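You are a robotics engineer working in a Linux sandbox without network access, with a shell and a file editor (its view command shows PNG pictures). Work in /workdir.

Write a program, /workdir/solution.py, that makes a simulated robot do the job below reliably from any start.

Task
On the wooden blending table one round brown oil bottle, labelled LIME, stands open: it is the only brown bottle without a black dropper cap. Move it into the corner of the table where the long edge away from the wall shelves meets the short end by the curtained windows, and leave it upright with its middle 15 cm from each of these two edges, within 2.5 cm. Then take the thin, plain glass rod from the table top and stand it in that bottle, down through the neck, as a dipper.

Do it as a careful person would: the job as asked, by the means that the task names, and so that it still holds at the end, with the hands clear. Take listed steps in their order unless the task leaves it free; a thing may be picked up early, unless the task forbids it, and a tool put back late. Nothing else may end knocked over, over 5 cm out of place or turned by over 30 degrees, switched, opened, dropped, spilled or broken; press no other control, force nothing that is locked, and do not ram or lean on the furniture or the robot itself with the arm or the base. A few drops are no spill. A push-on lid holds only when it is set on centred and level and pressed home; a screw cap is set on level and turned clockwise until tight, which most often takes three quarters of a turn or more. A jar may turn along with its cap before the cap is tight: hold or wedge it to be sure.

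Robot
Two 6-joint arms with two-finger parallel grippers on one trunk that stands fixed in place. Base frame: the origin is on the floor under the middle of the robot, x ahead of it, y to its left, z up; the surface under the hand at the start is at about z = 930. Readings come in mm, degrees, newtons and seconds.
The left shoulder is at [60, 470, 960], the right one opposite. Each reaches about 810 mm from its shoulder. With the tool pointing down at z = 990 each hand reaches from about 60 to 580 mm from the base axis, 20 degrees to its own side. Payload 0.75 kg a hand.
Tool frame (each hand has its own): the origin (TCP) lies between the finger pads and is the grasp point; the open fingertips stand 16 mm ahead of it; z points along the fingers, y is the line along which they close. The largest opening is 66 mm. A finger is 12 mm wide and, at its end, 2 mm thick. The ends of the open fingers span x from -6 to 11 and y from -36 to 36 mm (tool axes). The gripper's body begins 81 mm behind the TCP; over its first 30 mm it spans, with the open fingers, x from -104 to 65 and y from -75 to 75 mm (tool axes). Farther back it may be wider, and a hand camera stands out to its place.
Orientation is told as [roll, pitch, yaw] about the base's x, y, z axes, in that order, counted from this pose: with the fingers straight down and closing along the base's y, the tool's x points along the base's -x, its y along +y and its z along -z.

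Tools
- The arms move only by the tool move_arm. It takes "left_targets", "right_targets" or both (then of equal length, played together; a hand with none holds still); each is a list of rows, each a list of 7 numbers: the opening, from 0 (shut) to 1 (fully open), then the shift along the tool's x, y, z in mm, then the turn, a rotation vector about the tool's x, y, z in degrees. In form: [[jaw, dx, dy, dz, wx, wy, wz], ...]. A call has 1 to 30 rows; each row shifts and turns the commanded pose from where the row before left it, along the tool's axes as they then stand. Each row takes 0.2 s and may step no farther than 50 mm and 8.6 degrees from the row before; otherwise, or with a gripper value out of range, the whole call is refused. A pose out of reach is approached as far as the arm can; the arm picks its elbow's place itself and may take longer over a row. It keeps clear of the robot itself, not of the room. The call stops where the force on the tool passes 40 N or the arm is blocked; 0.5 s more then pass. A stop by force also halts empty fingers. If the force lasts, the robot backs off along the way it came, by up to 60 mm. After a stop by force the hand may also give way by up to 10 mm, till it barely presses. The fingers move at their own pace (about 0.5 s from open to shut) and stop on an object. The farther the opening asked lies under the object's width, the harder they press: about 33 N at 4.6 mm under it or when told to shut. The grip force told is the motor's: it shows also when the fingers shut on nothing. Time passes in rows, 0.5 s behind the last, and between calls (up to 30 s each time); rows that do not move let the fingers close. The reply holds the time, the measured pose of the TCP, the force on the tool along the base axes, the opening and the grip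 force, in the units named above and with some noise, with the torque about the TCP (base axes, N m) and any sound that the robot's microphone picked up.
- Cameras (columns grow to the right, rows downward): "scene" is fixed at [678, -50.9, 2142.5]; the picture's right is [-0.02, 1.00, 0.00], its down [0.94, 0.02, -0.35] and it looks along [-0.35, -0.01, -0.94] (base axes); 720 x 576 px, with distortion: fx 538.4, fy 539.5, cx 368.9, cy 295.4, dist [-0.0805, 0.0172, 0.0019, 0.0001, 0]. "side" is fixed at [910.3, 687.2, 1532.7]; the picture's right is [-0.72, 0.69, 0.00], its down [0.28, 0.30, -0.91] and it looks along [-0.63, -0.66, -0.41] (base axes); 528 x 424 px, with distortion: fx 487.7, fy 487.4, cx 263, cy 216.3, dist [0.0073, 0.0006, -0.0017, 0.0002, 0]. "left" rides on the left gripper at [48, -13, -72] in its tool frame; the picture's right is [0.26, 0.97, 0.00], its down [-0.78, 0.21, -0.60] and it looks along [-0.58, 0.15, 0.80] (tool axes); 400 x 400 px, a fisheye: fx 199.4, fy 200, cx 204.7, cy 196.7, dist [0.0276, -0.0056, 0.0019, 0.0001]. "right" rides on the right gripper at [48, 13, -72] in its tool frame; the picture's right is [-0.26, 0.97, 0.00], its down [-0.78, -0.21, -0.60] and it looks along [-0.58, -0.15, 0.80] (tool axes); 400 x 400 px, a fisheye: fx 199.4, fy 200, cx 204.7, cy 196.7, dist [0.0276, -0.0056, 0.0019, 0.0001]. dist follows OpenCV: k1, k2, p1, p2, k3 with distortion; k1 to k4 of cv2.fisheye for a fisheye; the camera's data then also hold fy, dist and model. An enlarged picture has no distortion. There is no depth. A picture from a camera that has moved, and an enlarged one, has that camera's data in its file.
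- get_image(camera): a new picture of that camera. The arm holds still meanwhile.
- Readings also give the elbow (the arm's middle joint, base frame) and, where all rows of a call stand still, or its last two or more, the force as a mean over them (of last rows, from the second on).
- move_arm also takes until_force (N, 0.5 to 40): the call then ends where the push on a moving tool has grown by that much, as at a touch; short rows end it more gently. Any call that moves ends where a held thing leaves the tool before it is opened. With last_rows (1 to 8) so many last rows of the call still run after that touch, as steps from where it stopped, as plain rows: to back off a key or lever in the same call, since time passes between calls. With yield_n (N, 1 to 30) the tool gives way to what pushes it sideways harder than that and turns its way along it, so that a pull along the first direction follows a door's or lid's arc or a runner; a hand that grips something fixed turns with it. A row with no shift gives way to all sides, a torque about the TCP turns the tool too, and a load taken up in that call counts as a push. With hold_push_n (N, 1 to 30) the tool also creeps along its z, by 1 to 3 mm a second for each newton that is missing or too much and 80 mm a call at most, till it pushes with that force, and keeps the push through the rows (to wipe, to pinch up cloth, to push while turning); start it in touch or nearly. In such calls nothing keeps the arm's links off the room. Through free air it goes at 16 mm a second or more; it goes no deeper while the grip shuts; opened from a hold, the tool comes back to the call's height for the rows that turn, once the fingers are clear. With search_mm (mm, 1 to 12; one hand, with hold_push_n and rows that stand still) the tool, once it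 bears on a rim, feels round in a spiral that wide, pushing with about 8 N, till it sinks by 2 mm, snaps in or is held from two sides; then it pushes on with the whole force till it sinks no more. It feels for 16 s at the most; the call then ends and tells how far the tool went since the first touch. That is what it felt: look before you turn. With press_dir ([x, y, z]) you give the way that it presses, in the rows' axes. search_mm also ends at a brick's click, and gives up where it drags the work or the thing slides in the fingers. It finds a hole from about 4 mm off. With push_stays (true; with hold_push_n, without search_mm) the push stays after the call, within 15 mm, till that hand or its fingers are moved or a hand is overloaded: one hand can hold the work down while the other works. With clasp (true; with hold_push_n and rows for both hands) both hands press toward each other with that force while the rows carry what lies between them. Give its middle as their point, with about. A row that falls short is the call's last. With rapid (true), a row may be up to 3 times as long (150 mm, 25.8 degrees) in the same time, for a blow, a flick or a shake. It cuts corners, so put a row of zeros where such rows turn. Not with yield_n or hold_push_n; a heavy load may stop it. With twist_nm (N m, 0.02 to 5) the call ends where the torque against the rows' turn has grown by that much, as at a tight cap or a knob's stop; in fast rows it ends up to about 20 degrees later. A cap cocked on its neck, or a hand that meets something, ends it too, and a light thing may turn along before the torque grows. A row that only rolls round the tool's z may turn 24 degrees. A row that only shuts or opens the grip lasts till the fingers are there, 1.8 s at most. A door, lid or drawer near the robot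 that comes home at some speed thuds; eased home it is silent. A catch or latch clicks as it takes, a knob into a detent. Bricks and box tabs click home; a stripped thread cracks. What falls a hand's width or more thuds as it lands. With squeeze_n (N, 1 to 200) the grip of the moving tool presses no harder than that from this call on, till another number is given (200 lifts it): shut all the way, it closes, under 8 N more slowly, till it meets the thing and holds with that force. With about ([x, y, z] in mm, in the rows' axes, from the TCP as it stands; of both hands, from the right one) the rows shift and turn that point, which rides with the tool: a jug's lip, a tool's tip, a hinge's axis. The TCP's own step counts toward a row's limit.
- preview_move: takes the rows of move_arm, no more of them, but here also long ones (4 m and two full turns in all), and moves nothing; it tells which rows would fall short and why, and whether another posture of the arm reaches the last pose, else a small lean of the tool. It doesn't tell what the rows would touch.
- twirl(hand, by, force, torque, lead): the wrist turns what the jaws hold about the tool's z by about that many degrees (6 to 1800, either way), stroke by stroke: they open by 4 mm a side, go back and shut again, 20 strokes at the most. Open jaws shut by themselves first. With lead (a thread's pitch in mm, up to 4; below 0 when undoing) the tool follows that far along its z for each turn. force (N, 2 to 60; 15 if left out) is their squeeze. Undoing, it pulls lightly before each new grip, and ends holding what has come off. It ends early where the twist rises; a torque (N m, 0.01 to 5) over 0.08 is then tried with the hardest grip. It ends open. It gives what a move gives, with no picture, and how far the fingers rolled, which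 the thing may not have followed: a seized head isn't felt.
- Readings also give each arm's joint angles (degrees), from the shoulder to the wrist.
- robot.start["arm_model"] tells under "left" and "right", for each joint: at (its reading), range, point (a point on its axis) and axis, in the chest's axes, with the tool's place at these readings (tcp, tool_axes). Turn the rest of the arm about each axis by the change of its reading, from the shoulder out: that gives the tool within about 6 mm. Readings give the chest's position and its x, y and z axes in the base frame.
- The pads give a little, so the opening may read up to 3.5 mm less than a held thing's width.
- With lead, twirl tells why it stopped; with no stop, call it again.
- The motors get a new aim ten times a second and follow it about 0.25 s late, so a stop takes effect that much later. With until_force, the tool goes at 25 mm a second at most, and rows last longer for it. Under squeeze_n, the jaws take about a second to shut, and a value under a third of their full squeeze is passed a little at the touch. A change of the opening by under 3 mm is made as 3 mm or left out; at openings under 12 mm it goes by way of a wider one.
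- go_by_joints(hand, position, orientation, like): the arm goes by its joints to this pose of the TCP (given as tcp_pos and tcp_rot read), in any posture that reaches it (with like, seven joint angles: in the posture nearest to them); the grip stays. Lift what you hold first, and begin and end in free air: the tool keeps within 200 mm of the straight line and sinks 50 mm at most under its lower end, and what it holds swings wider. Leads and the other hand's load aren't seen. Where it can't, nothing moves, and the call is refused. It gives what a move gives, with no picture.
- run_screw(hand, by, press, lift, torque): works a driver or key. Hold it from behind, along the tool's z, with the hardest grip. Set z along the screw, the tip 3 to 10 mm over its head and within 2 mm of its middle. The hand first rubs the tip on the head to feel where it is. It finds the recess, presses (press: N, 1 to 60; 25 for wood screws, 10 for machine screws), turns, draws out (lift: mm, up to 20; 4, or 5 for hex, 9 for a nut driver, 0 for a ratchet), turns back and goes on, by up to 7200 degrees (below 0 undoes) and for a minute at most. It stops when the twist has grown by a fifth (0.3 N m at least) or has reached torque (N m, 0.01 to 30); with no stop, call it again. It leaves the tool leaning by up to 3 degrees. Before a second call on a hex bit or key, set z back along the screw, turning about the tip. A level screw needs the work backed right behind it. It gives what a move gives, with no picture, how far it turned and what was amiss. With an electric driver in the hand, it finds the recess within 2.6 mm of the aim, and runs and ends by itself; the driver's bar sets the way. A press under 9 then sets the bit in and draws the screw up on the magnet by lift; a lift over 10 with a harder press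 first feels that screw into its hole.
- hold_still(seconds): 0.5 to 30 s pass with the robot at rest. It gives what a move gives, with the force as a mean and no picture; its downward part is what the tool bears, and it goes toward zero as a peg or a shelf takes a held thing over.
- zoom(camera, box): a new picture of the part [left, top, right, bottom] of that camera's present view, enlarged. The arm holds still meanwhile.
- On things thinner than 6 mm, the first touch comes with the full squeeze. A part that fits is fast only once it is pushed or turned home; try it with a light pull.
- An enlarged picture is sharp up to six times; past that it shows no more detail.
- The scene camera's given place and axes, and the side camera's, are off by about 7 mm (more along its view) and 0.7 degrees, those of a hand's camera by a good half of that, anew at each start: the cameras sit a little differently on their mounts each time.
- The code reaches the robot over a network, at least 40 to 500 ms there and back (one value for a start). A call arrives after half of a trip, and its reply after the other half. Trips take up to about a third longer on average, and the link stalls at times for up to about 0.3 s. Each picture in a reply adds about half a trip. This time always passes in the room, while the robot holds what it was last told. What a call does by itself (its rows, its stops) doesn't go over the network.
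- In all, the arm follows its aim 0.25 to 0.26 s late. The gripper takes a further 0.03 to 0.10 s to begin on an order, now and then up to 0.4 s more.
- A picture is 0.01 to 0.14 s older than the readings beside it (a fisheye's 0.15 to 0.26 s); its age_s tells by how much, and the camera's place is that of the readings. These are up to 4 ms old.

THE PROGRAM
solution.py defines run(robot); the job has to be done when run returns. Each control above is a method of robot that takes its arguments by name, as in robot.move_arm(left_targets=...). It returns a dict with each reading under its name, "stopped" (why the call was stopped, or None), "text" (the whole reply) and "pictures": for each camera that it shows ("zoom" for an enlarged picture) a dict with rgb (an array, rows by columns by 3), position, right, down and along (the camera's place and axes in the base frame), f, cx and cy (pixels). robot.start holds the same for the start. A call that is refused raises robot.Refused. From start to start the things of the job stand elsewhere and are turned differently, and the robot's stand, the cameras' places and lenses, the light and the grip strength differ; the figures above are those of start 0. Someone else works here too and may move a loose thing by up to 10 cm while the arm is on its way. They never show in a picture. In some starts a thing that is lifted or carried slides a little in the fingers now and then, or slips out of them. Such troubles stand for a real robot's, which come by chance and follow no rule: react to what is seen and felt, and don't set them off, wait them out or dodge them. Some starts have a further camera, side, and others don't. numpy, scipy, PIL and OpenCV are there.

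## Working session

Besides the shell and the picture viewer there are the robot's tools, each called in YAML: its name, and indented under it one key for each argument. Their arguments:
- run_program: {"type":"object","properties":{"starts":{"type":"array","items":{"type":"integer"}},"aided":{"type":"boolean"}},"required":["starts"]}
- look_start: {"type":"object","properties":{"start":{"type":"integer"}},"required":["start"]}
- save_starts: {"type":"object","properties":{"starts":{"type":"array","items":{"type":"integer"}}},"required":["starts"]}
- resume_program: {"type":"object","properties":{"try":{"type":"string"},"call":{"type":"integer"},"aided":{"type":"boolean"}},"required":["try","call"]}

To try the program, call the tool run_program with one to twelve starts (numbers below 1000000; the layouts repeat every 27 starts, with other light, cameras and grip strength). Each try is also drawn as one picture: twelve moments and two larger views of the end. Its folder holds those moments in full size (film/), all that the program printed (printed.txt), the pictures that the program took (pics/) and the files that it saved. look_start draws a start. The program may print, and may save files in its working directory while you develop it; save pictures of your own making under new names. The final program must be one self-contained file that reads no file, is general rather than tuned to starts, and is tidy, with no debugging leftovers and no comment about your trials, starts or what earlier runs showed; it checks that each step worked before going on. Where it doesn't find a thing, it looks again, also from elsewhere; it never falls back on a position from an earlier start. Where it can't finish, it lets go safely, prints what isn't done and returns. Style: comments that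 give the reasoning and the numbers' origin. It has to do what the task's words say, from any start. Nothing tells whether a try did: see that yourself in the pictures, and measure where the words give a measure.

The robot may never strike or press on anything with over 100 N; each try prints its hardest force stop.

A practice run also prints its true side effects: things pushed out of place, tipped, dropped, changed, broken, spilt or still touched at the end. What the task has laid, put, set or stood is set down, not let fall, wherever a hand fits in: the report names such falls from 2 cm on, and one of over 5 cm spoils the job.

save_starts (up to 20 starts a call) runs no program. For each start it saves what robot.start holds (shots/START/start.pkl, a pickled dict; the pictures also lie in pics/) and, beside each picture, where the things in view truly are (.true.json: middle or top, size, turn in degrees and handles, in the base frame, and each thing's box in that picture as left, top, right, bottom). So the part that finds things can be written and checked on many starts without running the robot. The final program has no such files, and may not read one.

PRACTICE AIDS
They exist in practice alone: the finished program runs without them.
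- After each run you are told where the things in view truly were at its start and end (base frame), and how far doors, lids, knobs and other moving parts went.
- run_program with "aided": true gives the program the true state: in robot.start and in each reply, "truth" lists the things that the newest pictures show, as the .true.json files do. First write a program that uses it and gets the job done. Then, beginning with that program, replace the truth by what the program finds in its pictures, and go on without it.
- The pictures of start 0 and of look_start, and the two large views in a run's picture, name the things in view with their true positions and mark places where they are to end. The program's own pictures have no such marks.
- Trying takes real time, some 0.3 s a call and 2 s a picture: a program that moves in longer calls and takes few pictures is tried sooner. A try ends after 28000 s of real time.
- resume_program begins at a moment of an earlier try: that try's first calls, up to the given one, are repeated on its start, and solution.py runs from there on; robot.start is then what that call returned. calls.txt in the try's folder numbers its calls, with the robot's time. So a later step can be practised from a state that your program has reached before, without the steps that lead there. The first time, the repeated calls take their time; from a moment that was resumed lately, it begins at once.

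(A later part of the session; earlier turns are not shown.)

```bash
cd /workdir; for s in 13 19 14; do echo == $s; sed -n '/#[0-9]* carry/,/placed/p' runs/015_start$s/log.txt | grep -E "route|  carry|#[0-9]* carry" | awk '{$1="";$2="";print}' | tr -s ' ' | sed 's/carry \[/[/' | paste -sd' ' | cut -c1-800; done; echo; sed -n '/upright/,$p' runs/015_start12/log.txt | grep -vE "lower|settle" | cut -c1-140 | tr -s ' ' | head -48
```

```text
== 13
 carry left merit 23.3 tilt 45 -39.008576804272295 -13.823273280093225 [452.4 -70.4 930. ] to [388. 155.1 930. ]  route 74.2 [array([456., -73., 991.]), array([390., 155., 991.])]  [ 0. -3.6 -15.2]  [-1.7 -0.3 1.4]  [-0.3 -0.8 2.4]  [1. 2.1 4. ]  [2.6 0.2 4.9]  [-1.5 -0.2 5. ]  [-0.5 -0.8 7.3]  [ 0.9 -0.3 6.7]  [-0.2 0. 7.6]  [-1.7 -0.2 8.2]  [ 1. -1.7 9.2]  [-0.7 1.2 8.4]
== 19
 carry left merit 23.3 tilt 45 -84.38024097554533 -14.138200237285695 [442.8 -64.4 930. ] to [391.8 147.9 930. ]  route 48.8 [array([444., -69., 992.]), array([394., 147., 992.])]  [ 2.4 -2.2 -12.4]  [2.1 2.2 1.4]  [0.5 0.3 1.4]  [-0.9 0.5 3.5]  [ 0.9 -0.5 3.4]  [-0.4 -0.3 4.5]  [ 0.6 -0.8 6.7]  [-0.4 0.2 6.5]  [ 0.2 -0.7 7.5]  [-0.4 -0.1 8.7]  [0.4 0.1 8.2]  [-0.8 0.2 9.1]
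== 14
 carry right merit 23.2 tilt 45 28.831732705304965 72.37504300544703 [470.4 -76. 930. ] to [421.8 95.1 930. ]  route 76.8 [array([473., -76., 987.]), array([422., 97., 987.])]  [ 1.2 -3. 5.9]  [-1.4 0. 23.4]  [-0.2 -0.9 6.5]  [0.2 1. 6.7]  [1.3 0.2 7. ]  [-1. -0.9 7. ]  [0.4 0.2 6.4]  [-0.4 -0.9 7. ]  [-0.2 0.7 7.5]  [ 0.8 -0.1 8.9]

 145.1 #90 upright 4.7 [70.2, 29.2, 0.0, 66.6, -117.6, 29.3, 116.1]
 145.1 #91 neck [ 0.2 -7.1 -6.3] 0.34
 145.1 #91 sight scene None
 145.1 #91 rod [ -6.1 -3.3 146.8] [-0.02 -0.02 1. ] was [ -6.1 -3.3 146.8] sd [14. 14.] worst 0.0
 154.4 #95 look left at [ 144. 234. 1216.] shift [-1.5 20.5 3.3] turn [ 1.7 1.9 -3. ]
 154.4 #96 neck [0.5 0.3 0.7] 0.89
 154.4 #96 sight left (0.8, True)
 154.4 #96 rod [ -8.2 -0.3 140.6] [-0.02 -0.02 1. ] was [ -6.1 -3.3 146.8] sd [12.48 2.9 ] worst 0.1
 163.7 #100 look left at [ 450. 298. 1203.] shift [15.6 24. 11.1] turn [-3.1 -2.4 -1. ]
 163.7 #101 neck [-0.8 -0. 0.3] 1.22
 163.7 #101 sight left (0.64, True)
 163.7 #101 rod [-15.8 1.5 143.4] [ 0.04 -0.03 1. ] was [ -6.1 -3.3 146.8] sd [0.61 0.58] worst 0.4
 166.8 #104 neck [ 1.3 -11.7 -9.5] 0.5
 166.8 #104 sight scene no neck None
 166.8 #104 rod [ 0.8 -0.1 115.9] [0.01 0.01 1. ] was [ 0.8 -0.1 115.9] sd [5. 5.] worst 0.0
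 166.8 #105 neck [-1.2 0.1 0.3] 1.22
 166.8 #105 sight left (0.85, True)
 166.8 #105 rod [ 0.8 0.1 115.7] [-0. 0.01 1. ] was [ 0.8 -0.1 115.9] sd [1.21 3.94] worst 0.0
 175.7 #109 look failed left
 175.7 #109 sight left no neck None
 175.7 #109 rod [ 0.8 0.1 115.7] [-0. 0.01 1. ] was [ 0.8 -0.1 115.9] sd [1.21 3.94] worst 0.0
 179.0 #112 look left at [ 148. 268. 1216.] shift [-2.3 22.2 4.7] turn [ 1.3 1.6 -3.2]
 179.0 #113 neck [0.7 0.2 1. ] 0.83
 179.0 #113 sight left (0.93, True)
 179.0 #113 rod [ -0.2 -3.2 112.1] [0.01 0.06 1. ] was [ 0.8 -0.1 115.9] sd [0.55 0.59] worst 0.7
 179.0 #113 descend to 103.0
 183.7 #117 neck [-2. -3.1 -4.8] 0.26
 183.7 #117 sight scene None
 183.7 #117 rod [ -0. 0.4 104.7] [-0. -0.01 1. ] was [ -0. 0.4 104.7] sd [3. 3.] worst 0.0
 183.7 #118 neck [0.9 0.1 1.4] 0.84
 183.7 #118 sight left (0.92, True)
 183.7 #118 rod [ -0.1 0. 104.7] [-0. -0.01 1. ] was [ -0. 0.4 104.7] sd [2.55 1.07] worst 0.0
 191.4 #121 look left at [ 451. 298. 1199.] shift [15.6 23.9 11.3] turn [-3.1 -2.4 -1. ]
 191.4 #122 neck [-0.8 -0. 0.3] 1.2
 191.4 #122 sight left (0.86, True)
 191.4 #122 rod [ -0.2 0.2 103.3] [-0. -0.01 1. ] was [ -0. 0.4 104.7] sd [0.51 0.53] worst 1.4
 191.4 #122 descend to 73.0
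 197.9 #128 neck [-1.4 -0.3 -1.6] 0.16
 197.9 #128 sight scene no neck None
 197.9 #128 rod [ 0.5 0.2 70.4] [-0. 0. 1.] was [ 0.5 0.2 70.4] sd [2.56 2.56] worst 0.0
 197.9 #129 neck [-1.5 0.4 0. ] 1.14
 197.9 #129 sight left (0.85, False)
 197.9 #129 rod [ 1.1 0. 70.4] [0. 0. 1.] was [ 0.5 0.2 70.4] sd [0.84 2.47] worst 0.0
 206.7 #133 look failed left
 206.7 #133 sight left no neck None
 206.7 #133 rod [ 1.1 0. 70.4] [0. 0. 1.] was [ 0.5 0.2 70.4] sd [0.84 2.47] worst 0.0
 210.1 #136 look failed left
 210.1 #136 sight left no neck None
```

```bash
cd /workdir && sed -n '/upright/,$p' runs/015_start13/log.txt | cut -c1-130 | tr -s ' ' | grep -vE "neck|sd \[(14|5\.? |3\.? |2\.5|12)" | awk '{$1="";print}' | head -70; cat dev/show.py
```

```text
 #163 upright 4.7 [71.9, 30.6, 0.0, 66.5, -120.3, 34.9, 120.2]
 #167 look left at [ 146. 233. 1221.] shift [-2.8 2.1 12.3] turn [-0.3 -2.3 -0.5]
 #168 sight left (0.88, True)
 #172 look left at [ 437. 287. 1178.] shift [ 2.4 10. -2.1] turn [ 2. -1.9 0. ]
 #173 sight left (0.72, True)
 #173 rod [-14. 9.1 137.1] [-0.05 -0.05 1. ] was [ -3.2 -3.4 142.1] sd [0.62 0.58] worst 0.2
 #174 settle right [-0.5 1.3 -1.5] [-0.1 -0.2 0. ] [ -7.9 -17.4 -3.7]
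 #175 sight left (0.87, True)
 #175 rod [ -0.8 0.2 123. ] [ 0.01 -0. 1. ] was [ -0.1 1. 121.5] sd [1.22 4.11] worst 0.1
 #179 look left at [ 142. 226. 1232.] shift [-3.1 2.5 12.8] turn [-0.4 -2.2 -0.5]
 #180 sight left (0.92, True)
 #180 rod [ -1. -0.3 122.3] [0.01 0.02 1. ] was [ -0.1 1. 121.5] sd [0.57 0.56] worst 0.3
 #180 descend to 103.0
 #181 lower [ 1. 0.6 18.2] 7 [3.5 5.8 5.8]
 #182 lower [ 0.9 -0.1 12.6] 0 [3.2 4.8 6.4]
 #183 lower [ 1.3 -1.6 8.2] 0 [2.5 4.3 6.5]
 #184 lower [ 0.7 -0.6 1.8] 0 [1.6 2.4 5.8]
 #185 sight left (0.94, True)
 #185 rod [ -0.5 -1.9 103.7] [0.01 0.01 1. ] was [ 0.4 -0.7 104.8] sd [2.61 0.78] worst 0.2
 #189 look left at [ 436. 285. 1179.] shift [ 2.4 10.1 -2. ] turn [ 2. -1.9 0. ]
 #190 sight left (0.89, True)
 #190 rod [ -1.2 -1.6 102.1] [0. 0.01 1. ] was [ 0.4 -0.7 104.8] sd [0.52 0.52] worst 2.5
 #190 descend to 73.0
 #191 lower [-3.5 1.7 21.3] 0 [1.8 4. 7.7]
 #192 lower [-1. 0. 14.] 0 [2.1 3.6 6.4]
 #193 lower [0.2 0.4 7. ] 0 [0.8 4.3 6.7]
 #194 lower [ 0.5 -0.3 0.4] 0 [1. 3.6 6.5]
 #195 sight left (0.88, False)
 #195 rod [ 1.3 -0.3 73.4] [ 0.01 -0. 1. ] was [ 0.5 -0.1 73.4] sd [0.77 2.48] worst 0.1
 #199 look left at [ 141. 225. 1234.] shift [-3.2 1.1 12.6] turn [-0.2 -2.3 -0.4]
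 #200 sight left (0.95, False)
 #200 rod [ 1.2 -0.7 73.4] [0.01 0.01 1. ] was [ 0.5 -0.1 73.4] sd [0.5 0.5] worst 0.1
 #200 descend to 38.0
 #201 lower [ 2.8 -1.4 27.9] 0 [1.7 3.1 6.4]
 #202 lower [ 0.3 0. 20.2] 0 [1.6 3.3 5.9]
 #203 lower [-0.4 -0.5 12.3] 0 [2.7 4.4 5.3]
 #204 lower [ 0.4 -0.2 4.5] 0 [ 0.2 -1.4 3.9]
 #205 lower [-0.1 0.5 1.1] 0 [2.4 4.3 6. ]
 #205 rod [-0.2 1.1 39.2] [ 0. -0. 1.] was [-0.2 1.1 39.2] sd [2.84 2.84] worst 0.0
 #206 sight left (0.96, False)
 #206 rod [-0.2 1.1 39.2] [ 0. -0.01 1. ] was [-0.2 1.1 39.2] sd [2.77 0.77] worst 0.1
 #210 look left at [ 438. 287. 1177.] shift [ 2.7 10.3 -2.4] turn [ 2. -1.9 0. ]
 #211 sight left (0.9, False)
 #211 rod [-0.2 1.1 39.2] [-0. -0.01 1. ] was [-0.2 1.1 39.2] sd [0.47 0.47] worst 0.1
 #211 descend to 4.0
 #212 lower [-1.1 1.1 28.9] 0 [1.8 4.7 5.4]
 #213 lower [-0.9 -0. 22.1] 0 [2.1 4.9 5.7]
 #214 lower [-0.2 0.8 13.7] 0 [0.8 2. 5.7]
 #215 lower [ 0.5 -1. 7.6] 0 [2.1 4.5 6.5]
 #216 lower [ 0.5 -0.4 1.9] 0 [2. 2.9 5. ]
 #224 rod [0. 0. 4.] [0. 0. 1.] was [0. 0. 4.] sd [16.06 16.06] worst 0.0
 #228 look left at [ 145. 223. 1230.] shift [-2.9 2.3 12.3] turn [-0.3 -2.3 -0.5]
 #229 sight left (0.96, False)
 #229 rod [-0. -0.2 4. ] [0. 0. 1.] was [0. 0. 4.] sd [15.7 3.46] worst 0.0
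 #233 look left at [ 437. 285. 1177.] shift [ 2.6 9.9 -2. ] turn [ 2. -1.9 0. ]
 #234 sight left (0.9, False)
 #234 rod [ 1. -0.5 4. ] [-0.01 0.01 1. ] was [0. 0. 4.] sd [0.56 0.54] worst 0.0
 #234 STANDING 0.3
 #236 real 949
import sys,pickle,glob,numpy as np
def note(*a): pass
exec(open('dev/p1.py').read()); GRIP_AT=118
def load(run):
    out=[]
    for cam,d,rest in pickle.load(open(f'{run}/dumps.pkl','rb')):
        v=View(dict(position=d['pos'],right=d['rot'][:,0],down=d['rot'][:,1],along=d['rot'][:,2],f=d['focal'][0],fy=d['focal'][1],cx=d['centre'][0],cy=d['centre'][1],rgb=d['rgb']))
        v.hand=d['hand']; out.append((cam,v,rest))
    return out
def tile(cam,v,rest,i,H=400):
    tip,axis,reach,mouth,found=rest[:5]
    im=v.rgb.astype(np.uint8).copy(); s=H/im.shape[0]; im=cv2.resize(im,None,fx=s,fy=s,interpolation=cv2.INTER_AREA)
    P=lambda p: tuple(int(round(x)) for x in v.project(np.array([p]))[0][0]*s)
    for a in range(0,360,30): cv2.circle(im,P(mouth+9.4*heading(a)),1,(0,255,255),-1)
    cv2.drawMarker(im,P(tip),(0,0,255),cv2.MARKER_CROSS,8)
    if found:
        for p in found[:2]: cv2.circle(im,P(p),2,(255,0,0),-1)
        if found[2] is not None: cv2.circle(im,P(found[2]),2,(255,0,255),-1)
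    cv2.putText(im,f'{i} {cam}',(2,14),0,0.5,(255,255,255),1)
    return im
def sheet(tiles,path,W=1600):
    rows=[[]]
    for t in tiles:
        if sum(x.shape[1] for x in rows[-1])+t.shape[1]>W: rows.append([])
        rows[-1].append(t)
    rows=[np.hstack(r) for r in rows]
    cv2.imwrite(path,np.vstack([np.pad(r,((0,0),(0,W-r.shape[1]),(0,0))) for r in rows])[...,::-1])
if __name__=='__main__':
    run=sorted(glob.glob(f'runs/*_start{sys.argv[1]}'))[-1]; d=load(run)
    idx=[int(a) for a in sys.argv[2:]] or range(len(d))
    print(len(d),d[0][1].rgb.shape)
    sheet([tile(*d[i],i) for i in idx],'v/a.png')
```

```bash
cd /workdir && wc -l dev/p1.py dev/p2.py dev/p3.py dev/dbg.py && cat dev/p1.py
```

```text
  563 dev/p1.py
  228 dev/p2.py
  614 dev/p3.py
   28 dev/dbg.py
 1433 total
"""Move the open oil bottle into the table's corner and stand the glass rod in it.

The arms' readings are off by degrees and the bottle's neck leaves 4 mm of play,
so no reading is trusted alone. The table's wood grain is the common reference:
each picture is matched to a map of the grain, which tells where its camera, and
with it the hand, truly is. The rod is then steered by its picture against the
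neck's, seen from two sides.

Lengths are in mm and angles in degrees. A pose is a pair (position, tool axes).
"""
from contextlib import suppress

import cv2
import numpy as np
from scipy.ndimage import map_coordinates
from scipy.spatial.transform import Rotation

TABLE_Z = 930.0         # given with the task
INSET = 150.0           # the bottle's middle from both edges, as asked

# The bottle's outline (height, radius), measured in enlarged pictures.
PROFILE = np.array([[0, 23], [62, 23], [68, 22], [72, 20], [76, 16.4], [80, 9.5], [93, 9.5]])
MOUTH = 93.0            # height of its rim
FLOOR = 4.0             # height of its floor inside
CAPPED = 132.0          # the tallest neighbours: bottles with dropper caps, 129 high
ROD_LENGTH = 160.0
ROD_RADIUS = 3.0
FULL_OPENING = 66.0

UP = np.array([0.0, 0.0, 1.0])
DOWN = np.diag([-1.0, 1.0, -1.0])       # tool axes at orientation [0, 0, 0]

# A grid on the table over all that the arms can reach.
CELL = 2.0
GRID = np.stack(np.meshgrid(np.arange(150, 830, CELL), np.arange(-650, 590, CELL), [TABLE_Z],
                            indexing="ij"), -1)[:, :, 0]


# ---------------------------------------------------------------- geometry

def norm(v):
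    return np.linalg.norm(v, axis=-1)


def unit(v):
    return v / norm(v)[..., None]


def turned(rotvec):
    return Rotation.from_rotvec(rotvec, degrees=True).as_matrix()


def rotvec(matrix):
    return Rotation.from_matrix(matrix).as_rotvec(degrees=True)


def heading(yaw):
    return np.array([np.cos(np.radians(yaw)), np.sin(np.radians(yaw)), 0.0])


def bearing(v):
    return np.degrees(np.arctan2(v[1], v[0]))


def aim(yaw, tilt):
    """Tool axes with the fingers raised by tilt from straight down, toward yaw."""
    return turned([0, 0, yaw]) @ turned([0, -tilt, 0]) @ DOWN


def miss_at(point, start, direction):
    """How far a line passes beside the point, at that point's height."""
    return norm(start + direction * (point[2] - start[2]) / direction[2] - point)


def lattice(*axes):
    return np.stack(np.meshgrid(*axes, indexing="ij"), -1).reshape(-1, len(axes))


def span(reach, step):
    return np.arange(-reach, reach + step / 2, step)


def peak(score):
    return np.unravel_index(np.argmax(score), score.shape)


def blur(image, sigma):
    return cv2.GaussianBlur(image, (0, 0), sigma)


def ramp(value, low, high):
    return np.clip((value - low) / (high - low), 0, 1)


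def ring(inner, outer):
    """A kernel that takes the mean over a ring of grid cells."""
    k = span(np.ceil(outer / CELL), 1) * CELL
    radius = np.hypot(*np.meshgrid(k, k))
    kernel = ((radius >= inner) & (radius <= outer)).astype(np.float32)
    return kernel / kernel.sum()


# ---------------------------------------------------------------- pictures

class View:
    """A picture, its camera, and three measures of what each pixel looks like."""

    def __init__(self, picture):
        self.pos = np.array(picture["position"], float)
        axes = np.array([picture["right"], picture["down"], picture["along"]]).T
        self.rot = Rotation.from_matrix(axes).as_matrix()
        self.focal = np.array([picture["f"], picture.get("fy", picture["f"])])
        self.centre = np.array([picture["cx"], picture["cy"]])
        self.dist = picture.get("dist")
        self.fisheye = picture.get("model") == "fisheye"
        self.hand = self.reading = None     # of a hand's camera: its fingers, its arm's reading
        self.rgb = np.asarray(picture["rgb"], np.float32)
        r, g, b = cv2.split(blur(self.rgb, 0.6) + 4)
        # The table is orange, or white where it mirrors a lamp; the bottles'
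        # own white glints are too small to pass the opening.
        # Set against its brightest neighbour, a pixel half on a bottle counts half.
        self.wood = (ramp(r, 55, 95) * ramp(r / b, 1.25, 1.55) * ramp(g / b, 1.02, 1.12)
                     * ramp(r / cv2.dilate(r, np.ones((5, 5))), 0.45, 0.85))
        white = ramp(np.minimum(g, b), 120, 180) * (g > 0.8 * r)
        self.table = np.maximum(self.wood, cv2.morphologyEx(white, cv2.MORPH_OPEN, np.ones((7, 7))))
        # The rod is the one thing here that is at least as green as it is red.
        self.glass = (ramp(g / r, 0.75, 1.05) * ramp(g, 35, 80)
                      * (1 - 0.7 * ramp(np.minimum(g, b), 225, 250)))

    def project(self, points):
        """The pixels of points, and whether they are in plain view."""
        local = (points - self.pos) @ self.rot
        x, y, z = np.moveaxis(local, -1, 0)
        if self.fisheye:
            radius = np.hypot(x, y) + 1e-9
            angle = np.arctan2(radius, z)
            gain = angle * np.polyval([*self.dist[::-1], 1], angle ** 2) / radius
            x, y = x * gain, y * gain
            seen = angle < np.radians(60)       # the image circle
        else:
            x, y = x / np.maximum(z, 1), y / np.maximum(z, 1)
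            square = x * x + y * y
            seen = (z > 1) & (square < 3)
            if self.dist is not None:
                k1, k2, p1, p2, k3 = self.dist
                gain = np.polyval([k3, k2, k1, 1], square)
                x, y = (x * gain + 2 * p1 * x * y + p2 * (square + 2 * x * x),
                        y * gain + 2 * p2 * x * y + p1 * (square + 2 * y * y))
        pixels = np.stack([x, y], -1) * self.focal + self.centre
        seen &= ((pixels > 0) & (pixels < np.array(self.rgb.shape[1::-1]) - 1)).all(-1)
        if self.hand is not None:
            # A hand's own fingers hide what lies beside their gap.
            place, axes, opening = self.hand
            ray = local @ axes.T
            at_tips = place + ray * ((TIP_Z - place[2]) / np.maximum(ray[..., 2:], 1e-3))
            seen &= (at_tips[..., 0] > 13) | (abs(at_tips[..., 1]) < opening / 2 - 2)
        return pixels, seen

    def sample(self, image, points):
        """The image's values at points (0 where unseen), and where they are seen."""
        pixels, seen = self.project(points)
        return map_coordinates(image, [pixels[..., 1], pixels[..., 0]], order=1) * seen, seen

    def is_sharp_at(self, points):
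        """Whether a pixel there is under 3 mm wide, half the rod's width."""
        return norm(points - self.pos) < 3 * self.focal[0]


class GrainMap:
    """The table's wood grain on GRID, as the scene camera places it."""

    PATCH = (12, 18)    # half sizes in cells; longer along the grain, which tells less that way

    def __init__(self):
        self.total = np.zeros(GRID.shape[:2], np.float32)
        self.weight = np.zeros(GRID.shape[:2], np.float32)

    @staticmethod
    def grain(view):
        """The grain's streaks, freed of light and shade, and how finely they are seen."""
        pixels, seen = view.project(GRID)
        a, b = np.gradient(pixels, axis=(0, 1))
        fineness = abs(a[..., 0] * b[..., 1] - a[..., 1] * b[..., 0]) / (np.hypot(norm(a), norm(b)) + 1e-9)
        sigma = 0.4 * np.median(fineness[seen]) if seen.any() else 0
        colour = cv2.remap(blur(view.rgb, max(sigma, 0.3)), pixels.astype(np.float32), None, cv2.INTER_LINEAR)
        r, g, b = cv2.split(colour + 4)
        wood = seen & (r > 60) & (r > 1.08 * g) & (r > 1.3 * b) & (fineness > 0.22)
        wood = cv2.erode(wood.astype(np.float32), np.ones((5, 5)))

        def mean(image, width):
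            return blur(image * wood, width) / (blur(wood, width) + 1e-4)

        streaks = mean(np.log(g), 0.8) - mean(np.log(g), 5)
        streaks /= np.sqrt(mean(streaks ** 2, 10) + 0.02 ** 2)
        return np.clip(streaks, -2.5, 2.5) * wood, wood * np.minimum(fineness, 1).astype(np.float32)

    def add(self, view):
        streaks, weight = self.grain(view)
        self.total += streaks * weight ** 2
        self.weight += weight ** 2

    def match_patches(self, view, reach):
        """Yield, for each patch of the view: its correlation with the map over shifts
        of up to reach cells, the best shift, how a turn and a shift of the camera
        move the patch, and how firmly its texture fixes each direction."""
        streaks, weight = self.grain(view)
        known = np.pad(self.total / (self.weight + 1e-4), reach)
        slopes = np.stack(np.gradient(streaks), -1)
        hx, hy = self.PATCH
        for i in range(hx, GRID.shape[0] - hx, hx):
            for j in range(hy, GRID.shape[1] - hy, hy):
                patch = np.s_[i - hx:i + hx + 1, j - hy:j + hy + 1]
                if (weight[patch] > 0).mean() < 0.6 or (self.weight[patch] > 0).mean() < 0.4:
                    continue
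                window = known[i - hx:i + hx + 1 + 2 * reach, j - hy:j + hy + 1 + 2 * reach]
                fit = cv2.matchTemplate(window, streaks[patch], cv2.TM_CCORR_NORMED)
                a, b = peak(fit)
                shift = np.array([a, b], float) - reach
                if 0 < a < 2 * reach and 0 < b < 2 * reach:
                    q = fit[a - 1:a + 2, b - 1:b + 2]
                    mixed = (q[0, 0] + q[2, 2] - q[0, 2] - q[2, 0]) / 4
                    bend = [[q[0, 1] + q[2, 1] - 2 * q[1, 1] - 1e-4, mixed],
                            [mixed, q[1, 0] + q[1, 2] - 2 * q[1, 1] - 1e-4]]
                    slope = [(q[2, 1] - q[0, 1]) / 2, (q[1, 2] - q[1, 0]) / 2]
                    shift -= np.clip(np.linalg.lstsq(bend, slope)[0], -1, 1)
                ray = GRID[i, j] - view.pos
                motion = np.c_[np.eye(2), -ray[:2] / ray[2]] @ np.c_[np.cross(np.eye(3), ray).T, np.eye(3)]
                g = slopes[patch].reshape(-1, 2)
                firmness = np.linalg.cholesky(g.T @ g / (g ** 2).sum() + 0.02 * np.eye(2)).T
                yield fit, shift * CELL, motion, firmness * weight[patch].mean()

    def locate(self, view, doubt_deg, doubt_mm):
        """Move the view's camera to where its grain lies on the map's. True if it does."""
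        doubt = np.r_[[np.radians(doubt_deg)] * 3, [doubt_mm] * 3]
        random = np.random.default_rng(0)
        moved = np.zeros(6)     # like the steps below, in units of the doubt
        # 32 cells cover a 6 degree error at half a metre; the later rounds polish.
        for reach in (32, 8, 4):
            found = list(self.match_patches(view, reach))
            count = len(found)
            if count < 8:
                return False
            fits, shifts, motions, firmness = map(np.array, zip(*found))
            motions = motions * doubt
            trust = np.maximum(fits.max((1, 2)), 0.01) ** 2
            left, right = firmness @ motions, np.einsum("nij,nj->ni", firmness, shifts)

            def solve(weights):
                return np.linalg.solve(np.einsum("n,nia,nib->ab", weights, left, left) + np.eye(6),
                                       np.einsum("n,nia,ni->a", weights, left, right) - moved)

            def agreement(step):
                at = np.rint(motions @ step / CELL).astype(int) + reach
                inside = ((at >= 0) & (at <= 2 * reach)).all(1)
                return np.maximum(fits[np.arange(count), *(at * inside[:, None]).T], 0) * inside

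            step = np.zeros(6)
            if reach > 8:
                # Many patches match a wrong streak at first: let triples of them vote.
                votes = [solve(np.bincount(random.choice(count, 3, p=trust ** 2 / (trust ** 2).sum()),
                                           minlength=count)) for _ in range(300)]
                step = max(votes, key=lambda s: (agreement(s) ** 2).sum() - 0.02 * s @ s)
            for _ in range(8):
                miss = norm(left @ step - right) / (1.5 if reach > 4 else 0.7)
                step = solve(4 * trust / (1 + miss ** 2) ** 2)
            moved += step
            view.rot = turned(np.degrees(step[:3] * doubt[:3])) @ view.rot
            view.pos = view.pos + step[3:] * doubt[3:]
        # Right matches correlate at about 0.85, chance ones at under 0.4.
        return (agreement(step) > 0.6).sum() >= max(8, 0.4 * count)


# ---------------------------------------------------------------- finding things

TIP_Z = 16.0            # the fingertips' place along the tool's z, given
TIP_X = (-1.7, 7.6)     # their ends' span along its x, as the hand cameras show it


def camera_place(views, nominal, axes):
    """Where a hand's camera truly sits in the tool frame, from how it sees the open
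    fingertips. Over several pictures the table shows all round them."""
    points, normals = [], []
    for side in (-1, 1):
        front, back = ([x, 33 * side, TIP_Z] for x in TIP_X)
        edges = [(front, back, [0, -side, 0]),
                 (front, [-5.5, 33 * side, -4], [-1, 0, 0]),
                 ([TIP_X[1], 35 * side, TIP_Z], [12.1, 42.3 * side, -4], [1, 0, 0])]
        for start, end, normal in edges:
            points += list(np.linspace(start, end, 11)[1:-1])
            normals += [normal] * 9
    light = np.mean([ramp(2 * v.rgb[..., 0] - v.rgb[..., 2], 70, 200) for v in views], 0)
    probe = View.__new__(View)
    probe.__dict__.update(vars(views[0]), pos=np.zeros(3), rot=axes, hand=None)
    place = nominal
    for reach, step, gap in ((14, 2, 2.0), (2, 0.4, 0.8)):
        places = place + lattice(*[span(reach, step)] * 3)
        contrast = sum(sign * probe.sample(light, points + sign * gap * np.array(normals) - places[:, None])[0]
                       for sign in (1, -1)).mean(1)
        place = places[np.argmax(contrast)]
    return place if contrast.max() > 0.3 else None


def find_edge(views, share, start, yaw, swing, depths, stretch):
    """A straight edge of the table as (a point, the yaw of its inward normal), or None.
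    It is sought at these depths from start along that normal, and followed over the
    stretch to the normal's left. share tells how much each cell looks like wood."""
    def lines(start, yaw, depths):
        return start + depths[:, None, None] * heading(yaw) + stretch[:, None] * heading(yaw + 90)

    def wood_step(yaw):
        return sum(sign * at_cells(share, lines(start, yaw, depths + sign * gap)).mean(1)
                   for sign in (1, -1) for gap in (2, 5, 8)) / 3

    def colour_step(yaw):
        total = 0
        for view in views:
            points = lines(start, yaw, span(10, 0.5))
            red, seen = view.sample(view.rgb[..., 0], points)
            colour = np.stack([red, view.sample(view.rgb[..., 2], points)[0]], -1)
            clear = seen.all(0) & view.is_sharp_at(points[0])
            total += norm(np.einsum("dsc,s->dc", colour[4:] - colour[:-4], clear))
        return total

    yaws = yaw + span(swing, 0.25)
    steps = np.array([wood_step(a) for a in yaws])
    if steps.max() < 0.2:
        return None
    i, j = peak(steps)
    start, yaws = start + depths[j] * heading(yaws[i]), yaws[i] + span(1.5, 0.1)
    # The wood's colour bleeds over the edge, so the sharpest step nearby settles it.
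    i, j = peak(np.array([colour_step(a) for a in yaws]))
    return start + span(9, 0.5)[j] * heading(yaws[i]), yaws[i]


def find_corner(views):
    """The table's corner, and the inward normals of its near edge and its left end. The
    robot stands at the long edge away from the shelves, with the curtains on its left."""
    wood, seen = np.sum([v.sample(v.wood, GRID) for v in views], 0)
    share = (wood / np.maximum(seen, 1)).astype(np.float32)
    near = find_edge(views, share, TABLE_Z * UP, 0, 12, np.arange(170.0, 480), np.arange(-350, 160, 4))
    if near is None:
        return None
    end = find_edge(views, share, near[0], near[1] - 90, 1, np.arange(-570.0, -50), np.arange(10, 280, 4))
    if end is None:
        return None
    normals = np.array([heading(near[1]), heading(end[1]), UP])
    return np.linalg.solve(normals, [near[0] @ normals[0], end[0] @ normals[1], TABLE_Z]), normals[:2]


def at_cells(image, points):
    cells = (points[..., :2] - GRID[0, 0, :2]) / CELL
    return map_coordinates(image, np.moveaxis(cells, -1, 0), order=1, mode="nearest")


def see_through(views, height):
    """For each view, where it sees the table through a level at that height: nothing
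    can stand there. Also where it could tell at all."""
    level = GRID + height * UP
    free, seen = np.swapaxes([np.multiply(v.sample(v.table, level), v.is_sharp_at(level)) for v in views], 0, 1)
    return free.astype(np.float32), seen


def across_sight(view, point):
    """The level and the rising direction across the line of sight to the point."""
    side = unit(np.cross(point - view.pos, UP))
    return np.array([side, unit(np.cross(side, point - view.pos))])


def outline(view, foot, lowest):
    """Points just in and outside the bottle's outline above a height, as the view sees
    it, from its foot; with weights that fall to both sides of the edge."""
    middle = foot + MOUTH / 2 * UP
    rays = middle - view.pos + lattice(span(42, 1.4), span(70, 1.4)) @ across_sight(view, middle)
    heights = np.arange(0, MOUTH + 0.5, 1.0)
    crossings = view.pos - foot + rays[:, None] * ((foot[2] + heights - view.pos[2]) / rays[:, 2:])[..., None]
    gaps = norm(crossings[..., :2]) - np.interp(heights, *PROFILE.T)
    nearest = gaps.argmin(1)
    gap, points = (a[np.arange(len(rays)), nearest] for a in (gaps, crossings))
    keep = (abs(gap) < 4) & (points[:, 2] >= lowest)
    return points[keep], gap[keep] * np.exp(-gap[keep] ** 2 / 8)


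def fit_outline(views, images, foot, reach, directions, lowest):
    """Shift the open bottle along two directions until the images are darkest just inside
    its outline, against just outside. Returns its foot and that contrast's mean."""
    for shifts in (span(reach, 2), span(2, 0.4)):
        feet = foot + lattice(shifts, shifts) @ directions
        contrast = 0
        for view, image in zip(views, images):
            points, weights = outline(view, foot, lowest)
            values, seen = view.sample(image, feet[:, None] + points)
            for sign in (1, -1):
                w = np.maximum(sign * weights, 0)
                contrast += sign * (values * w).sum(1) / ((seen * w).sum(1) + 0.05 * w.sum() + 1e-9)
        foot = feet[np.argmax(contrast)]
    return foot, contrast.max() / len(views)


def fit_bottle(views, foot, reach):
    """Where near foot the open bottle stands, and its contrast (1: table all round it)."""
    return fit_outline(views, [view.table for view in views], foot, reach, np.eye(2, 3), lowest=0)


def fit_neck(view, foot):
    """By how much an enlarged view has the bottle's neck and shoulder off, across its sight,
    or None. Whatever is behind them, they are darker: by a log ratio of 0.3 to 1.5."""
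    brightness = np.log(view.rgb[..., 1] + 8) - np.log(np.percentile(view.rgb[..., 1], 10) + 8)
    seen, contrast = fit_outline([view], [brightness], foot, 10, across_sight(view, foot + MOUTH * UP), lowest=58)
    note("   neck", np.round(seen - foot, 1), round(contrast, 2))
    return seen - foot if contrast > 0.25 and norm(seen - foot) < 11 else None


def bottle_candidates(views, where):
    """Places where something with a bottle's body and neck stands, with nothing on
    the neck, best first, each with a score up to 1. The levels follow PROFILE; at 104
    a dropper cap has its collar, at 116 its bulb."""
    body, neck, collar, bulb = (1 - see_through(views, h)[0].max(0) for h in (62, 85, 104, 116))

    def mean(level, inner, outer):
        return cv2.filter2D(level, -1, ring(inner, outer))

    capped = cv2.dilate(mean(np.maximum(collar, bulb), 0, 4), (ring(0, 16) > 0).astype(np.uint8))
    # What under three views show can't be told from the shadow of something else.
    score = (mean(body, 12, 17) * mean(neck, 0, 4) * (1 - mean(body, 27, 33)) * (1 - mean(neck, 15, 21))
             * (1 - capped) * where * (see_through(views, 62)[1].sum(0) >= 3))
    found = []
    for _ in range(3):
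        cell = peak(score)
        found.append((score[cell], GRID[cell]))
        score = score * (norm(GRID - GRID[cell]) > 35)
    return found


def obstacle_distance(views, on_table, bottle):
    """Each cell's distance to the things that stand on the table, but the open bottle.
    At a height of 66 every bottle still has its full width, and a loose dropper its collar."""
    free, seen = see_through(views, 66)
    taken = (free.max(0) < 0.5) & (seen.sum(0) >= 2) & on_table & (norm(GRID - bottle) > 28)
    taken = cv2.morphologyEx(taken.astype(np.uint8), cv2.MORPH_OPEN, (ring(0, 6) > 0).astype(np.uint8))
    # Blur eats about 3 mm into every outline.
    return cv2.distanceTransform(1 - taken, cv2.DIST_L2, cv2.DIST_MASK_PRECISE) * CELL - 3


def fit_lying_rod(views, middle, yaw, reach, swing):
    """Refine a lying rod's middle and direction; the direction returned points to its
    white end, the handle. Also the rod's contrast against the wood, up to 1."""
    def strips(middle, yaw, along, across, image):
        points = (middle + lattice(along, across) @ [heading(yaw), heading(yaw + 90)])
        values, seen = np.sum([np.multiply(v.sample(image(v), points), v.is_sharp_at(points)) for v in views], 0)
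        return (a.reshape(len(along), -1).astype(np.float32) for a in (values / np.maximum(seen, 1), seen > 0))

    def ridge(yaw):
        glass, seen = strips(middle, yaw, along, across, lambda v: v.glass)
        glass = cv2.blur(glass, (9, 1))
        # Flanks 7 mm to either side: clear of the rod, also in a slanting view.
        return glass - np.maximum(np.roll(glass, 14, 1), np.roll(glass, -14, 1)), seen

    along, across = span(ROD_LENGTH / 2 + reach + 10, 1), span(reach + 10, 0.5)
    best = (-1, None, None)
    for trial in yaw + span(swing, 0.5):
        contrast, seen = ridge(trial)
        contrast[:, :20] = contrast[:, -20:] = 0
        # A cell counts for the rod from a contrast of 0.15 on, else against it.
        score = cv2.blur((np.minimum(contrast, 0.5) - 0.15 + 0.2 * contrast) * seen, (1, int(ROD_LENGTH) + 1),
                         borderType=cv2.BORDER_CONSTANT)
        i, j = peak(score)
        if score[i, j] > best[0]:
            best = score[i, j], middle + along[i] * heading(trial) + across[j] * heading(trial + 90), trial
    score, middle, yaw = best
    green, _ = strips(middle, yaw, np.r_[-76:-63, 64:77], span(1, 1), lambda v: v.rgb @ np.float32([-1, 2, -1]))
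    return middle, yaw if green[13:].mean() < green[:13].mean() else yaw + 180, score


def find_lying_rod(views, on_table):
    """Search the whole table for a thin greenish line, then refine it."""
    level = GRID + ROD_RADIUS * UP
    glass, seen = np.sum([np.multiply(v.sample(v.glass, level), v.is_sharp_at(level)) for v in views], 0)
    glass = (glass / np.maximum(seen, 1)).astype(np.float32)
    line = lattice(*[span(40, 1) * CELL] * 2)
    best = (-1, None, None)
    for yaw in range(0, 180, 3):
        along, across = (line @ heading(a)[:2] for a in (yaw, yaw + 90))
        kernel = ((abs(along) < 75) * ramp(abs(across), 3, 1)).reshape(81, 81).astype(np.float32)
        mean = cv2.filter2D(glass, -1, kernel / kernel.sum())
        flanks = [np.roll(mean, np.rint(side * 4 * heading(yaw + 90)[:2]).astype(int), (0, 1)) for side in (1, -1)]
        score = (mean - np.maximum(*flanks)) * on_table
        if score.max() > best[0]:
            best = score.max(), level[peak(score)], yaw
    return fit_lying_rod(views, best[1], best[2], reach=25, swing=3)


def sight_rod(view, tip, axis, reach, mouth, free):
    """Find a rod near (tip, axis) that is free to be seen over this length from its tip, but
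    for what is in the bottle. Returns two points on it and its lower end if that shows,
    each right but for its depth in this view; or None."""
    side = across_sight(view, tip)[0]
    hidden = max(0.0, (mouth[2] + 4 - tip[2]) / axis[2])
    along = np.arange(hidden or -reach - 8, min(hidden + 80, free), 0.5)
    across = span(1.6 * reach + 10, 0.25)
    r, g, b = cv2.split(np.log(blur(view.rgb, 1) + 12))
    # Before wood the glass is less red, before grey more green: a rise of 0.1 to 0.3 either
    # way, against both flanks 5 mm off. Each row counts up to 1, so no stretch outvotes the rest.
    ridges = []
    for tint in (g - r, 2 * g - r - b):
        strip, seen = (a.reshape(len(along), -1) for a in view.sample(tint, tip + lattice(along, across) @ [axis, side]))
        middle, flank = cv2.blur(strip, (17, 3)), cv2.blur(strip, (9, 3))
        ridges.append((middle - np.maximum(np.roll(flank, 20, 1), np.roll(flank, -20, 1))) * seen)
    ridge = np.tanh(np.maximum(np.mean(ridges, 0), 0) / 0.12)
    rows = np.arange(len(along))
    sure = along > (hidden or min(reach, 12))
    pivot = along[sure].mean()

    def profile(lines):
        columns = (lines[:, :1] + lines[:, 1:] * (along - pivot) - across[0]) / 0.25
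        return map_coordinates(ridge, [rows + 0 * columns, columns], order=1)

    # A line is its offset at the pivot and its slope.
    lines = lattice(span(reach, 0.5), span(0.01 * reach + 0.04, 0.01))
    line = lines[np.argmax(profile(lines)[:, sure].mean(1))]
    lines = line + lattice(span(0.6, 0.1), span(0.015, 0.003))
    line = lines[np.argmax(profile(lines)[:, sure].mean(1))]
    contrast = profile(line[None])[0]
    level = contrast[sure].mean()
    if level < 0.4:
        return None

    def point(distance):
        return tip + distance * axis + (line[0] + line[1] * (distance - pivot)) * side

    # The rod ends where the contrast, summed from above, stops gaining on a third of its range.
    end = np.argmax(np.cumsum((contrast - 0.35)[::-1])[::-1])
    shows = not hidden and end > 10 and contrast[end - 10:end].mean() < 0.3 and contrast[end:end + 20].mean() > 0.5
    # Seen from above, the end face reaches beyond its own middle.
    sight = unit(view.pos - tip)
    beyond = 0.7 * ROD_RADIUS * sight[2] / norm(sight[:2])
    return point(along[sure][0]), point(along[-1]), point(along[end] + beyond) if shows else None, level


def triangulate_rod(sights, tip, axis, doubt, mouth):
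    """The rod's tip and axis that fit the sights (camera place, what sight_rod gave), and the
    covariance of its level place where it is nearest the mouth. The guess holds within doubt."""
    # Unknowns: the tip's shift, and the change of the axis along x and y.
    rows = list(np.diag(1 / np.r_[[doubt] * 3, [0.01 * doubt] * 2]))
    misses = [0.0] * 5
    for camera, (low, high, end, _) in sights:
        normal = unit(np.cross(low - camera, high - camera))
        for point in (low, high):
            distance = (point - tip) @ axis
            rows.append(np.r_[normal, distance * normal[:2]] / 0.5)     # a line is good to 0.5 mm
            misses.append((camera - tip - distance * axis) @ normal / 0.5)
        if end is not None:
            upward = np.cross(normal, unit(end - camera))
            rows.append(np.r_[upward, 0, 0] / 1.5)                      # its end to 1.5 mm
            misses.append((end - tip) @ upward / 1.5)
    rows, misses = np.array(rows), np.array(misses)
    weights = np.ones(len(rows))
    for _ in range(12):     # what misses by over 3 deviations loses its say
        covariance = np.linalg.inv(rows.T @ (weights[:, None] * rows))
        change = covariance @ rows.T @ (weights * misses)
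        weights[5:] = 1 / (1 + ((rows @ change - misses)[5:] / 3) ** 4)
    worst = abs(rows @ change - misses)[5:].max(initial=0)  #D
    level = np.c_[np.eye(2, 3), max(0, mouth[2] - tip[2]) * np.eye(2)]
    return tip + change[:3], unit(axis + np.r_[change[3:], 0]), level @ covariance @ level.T, worst
```

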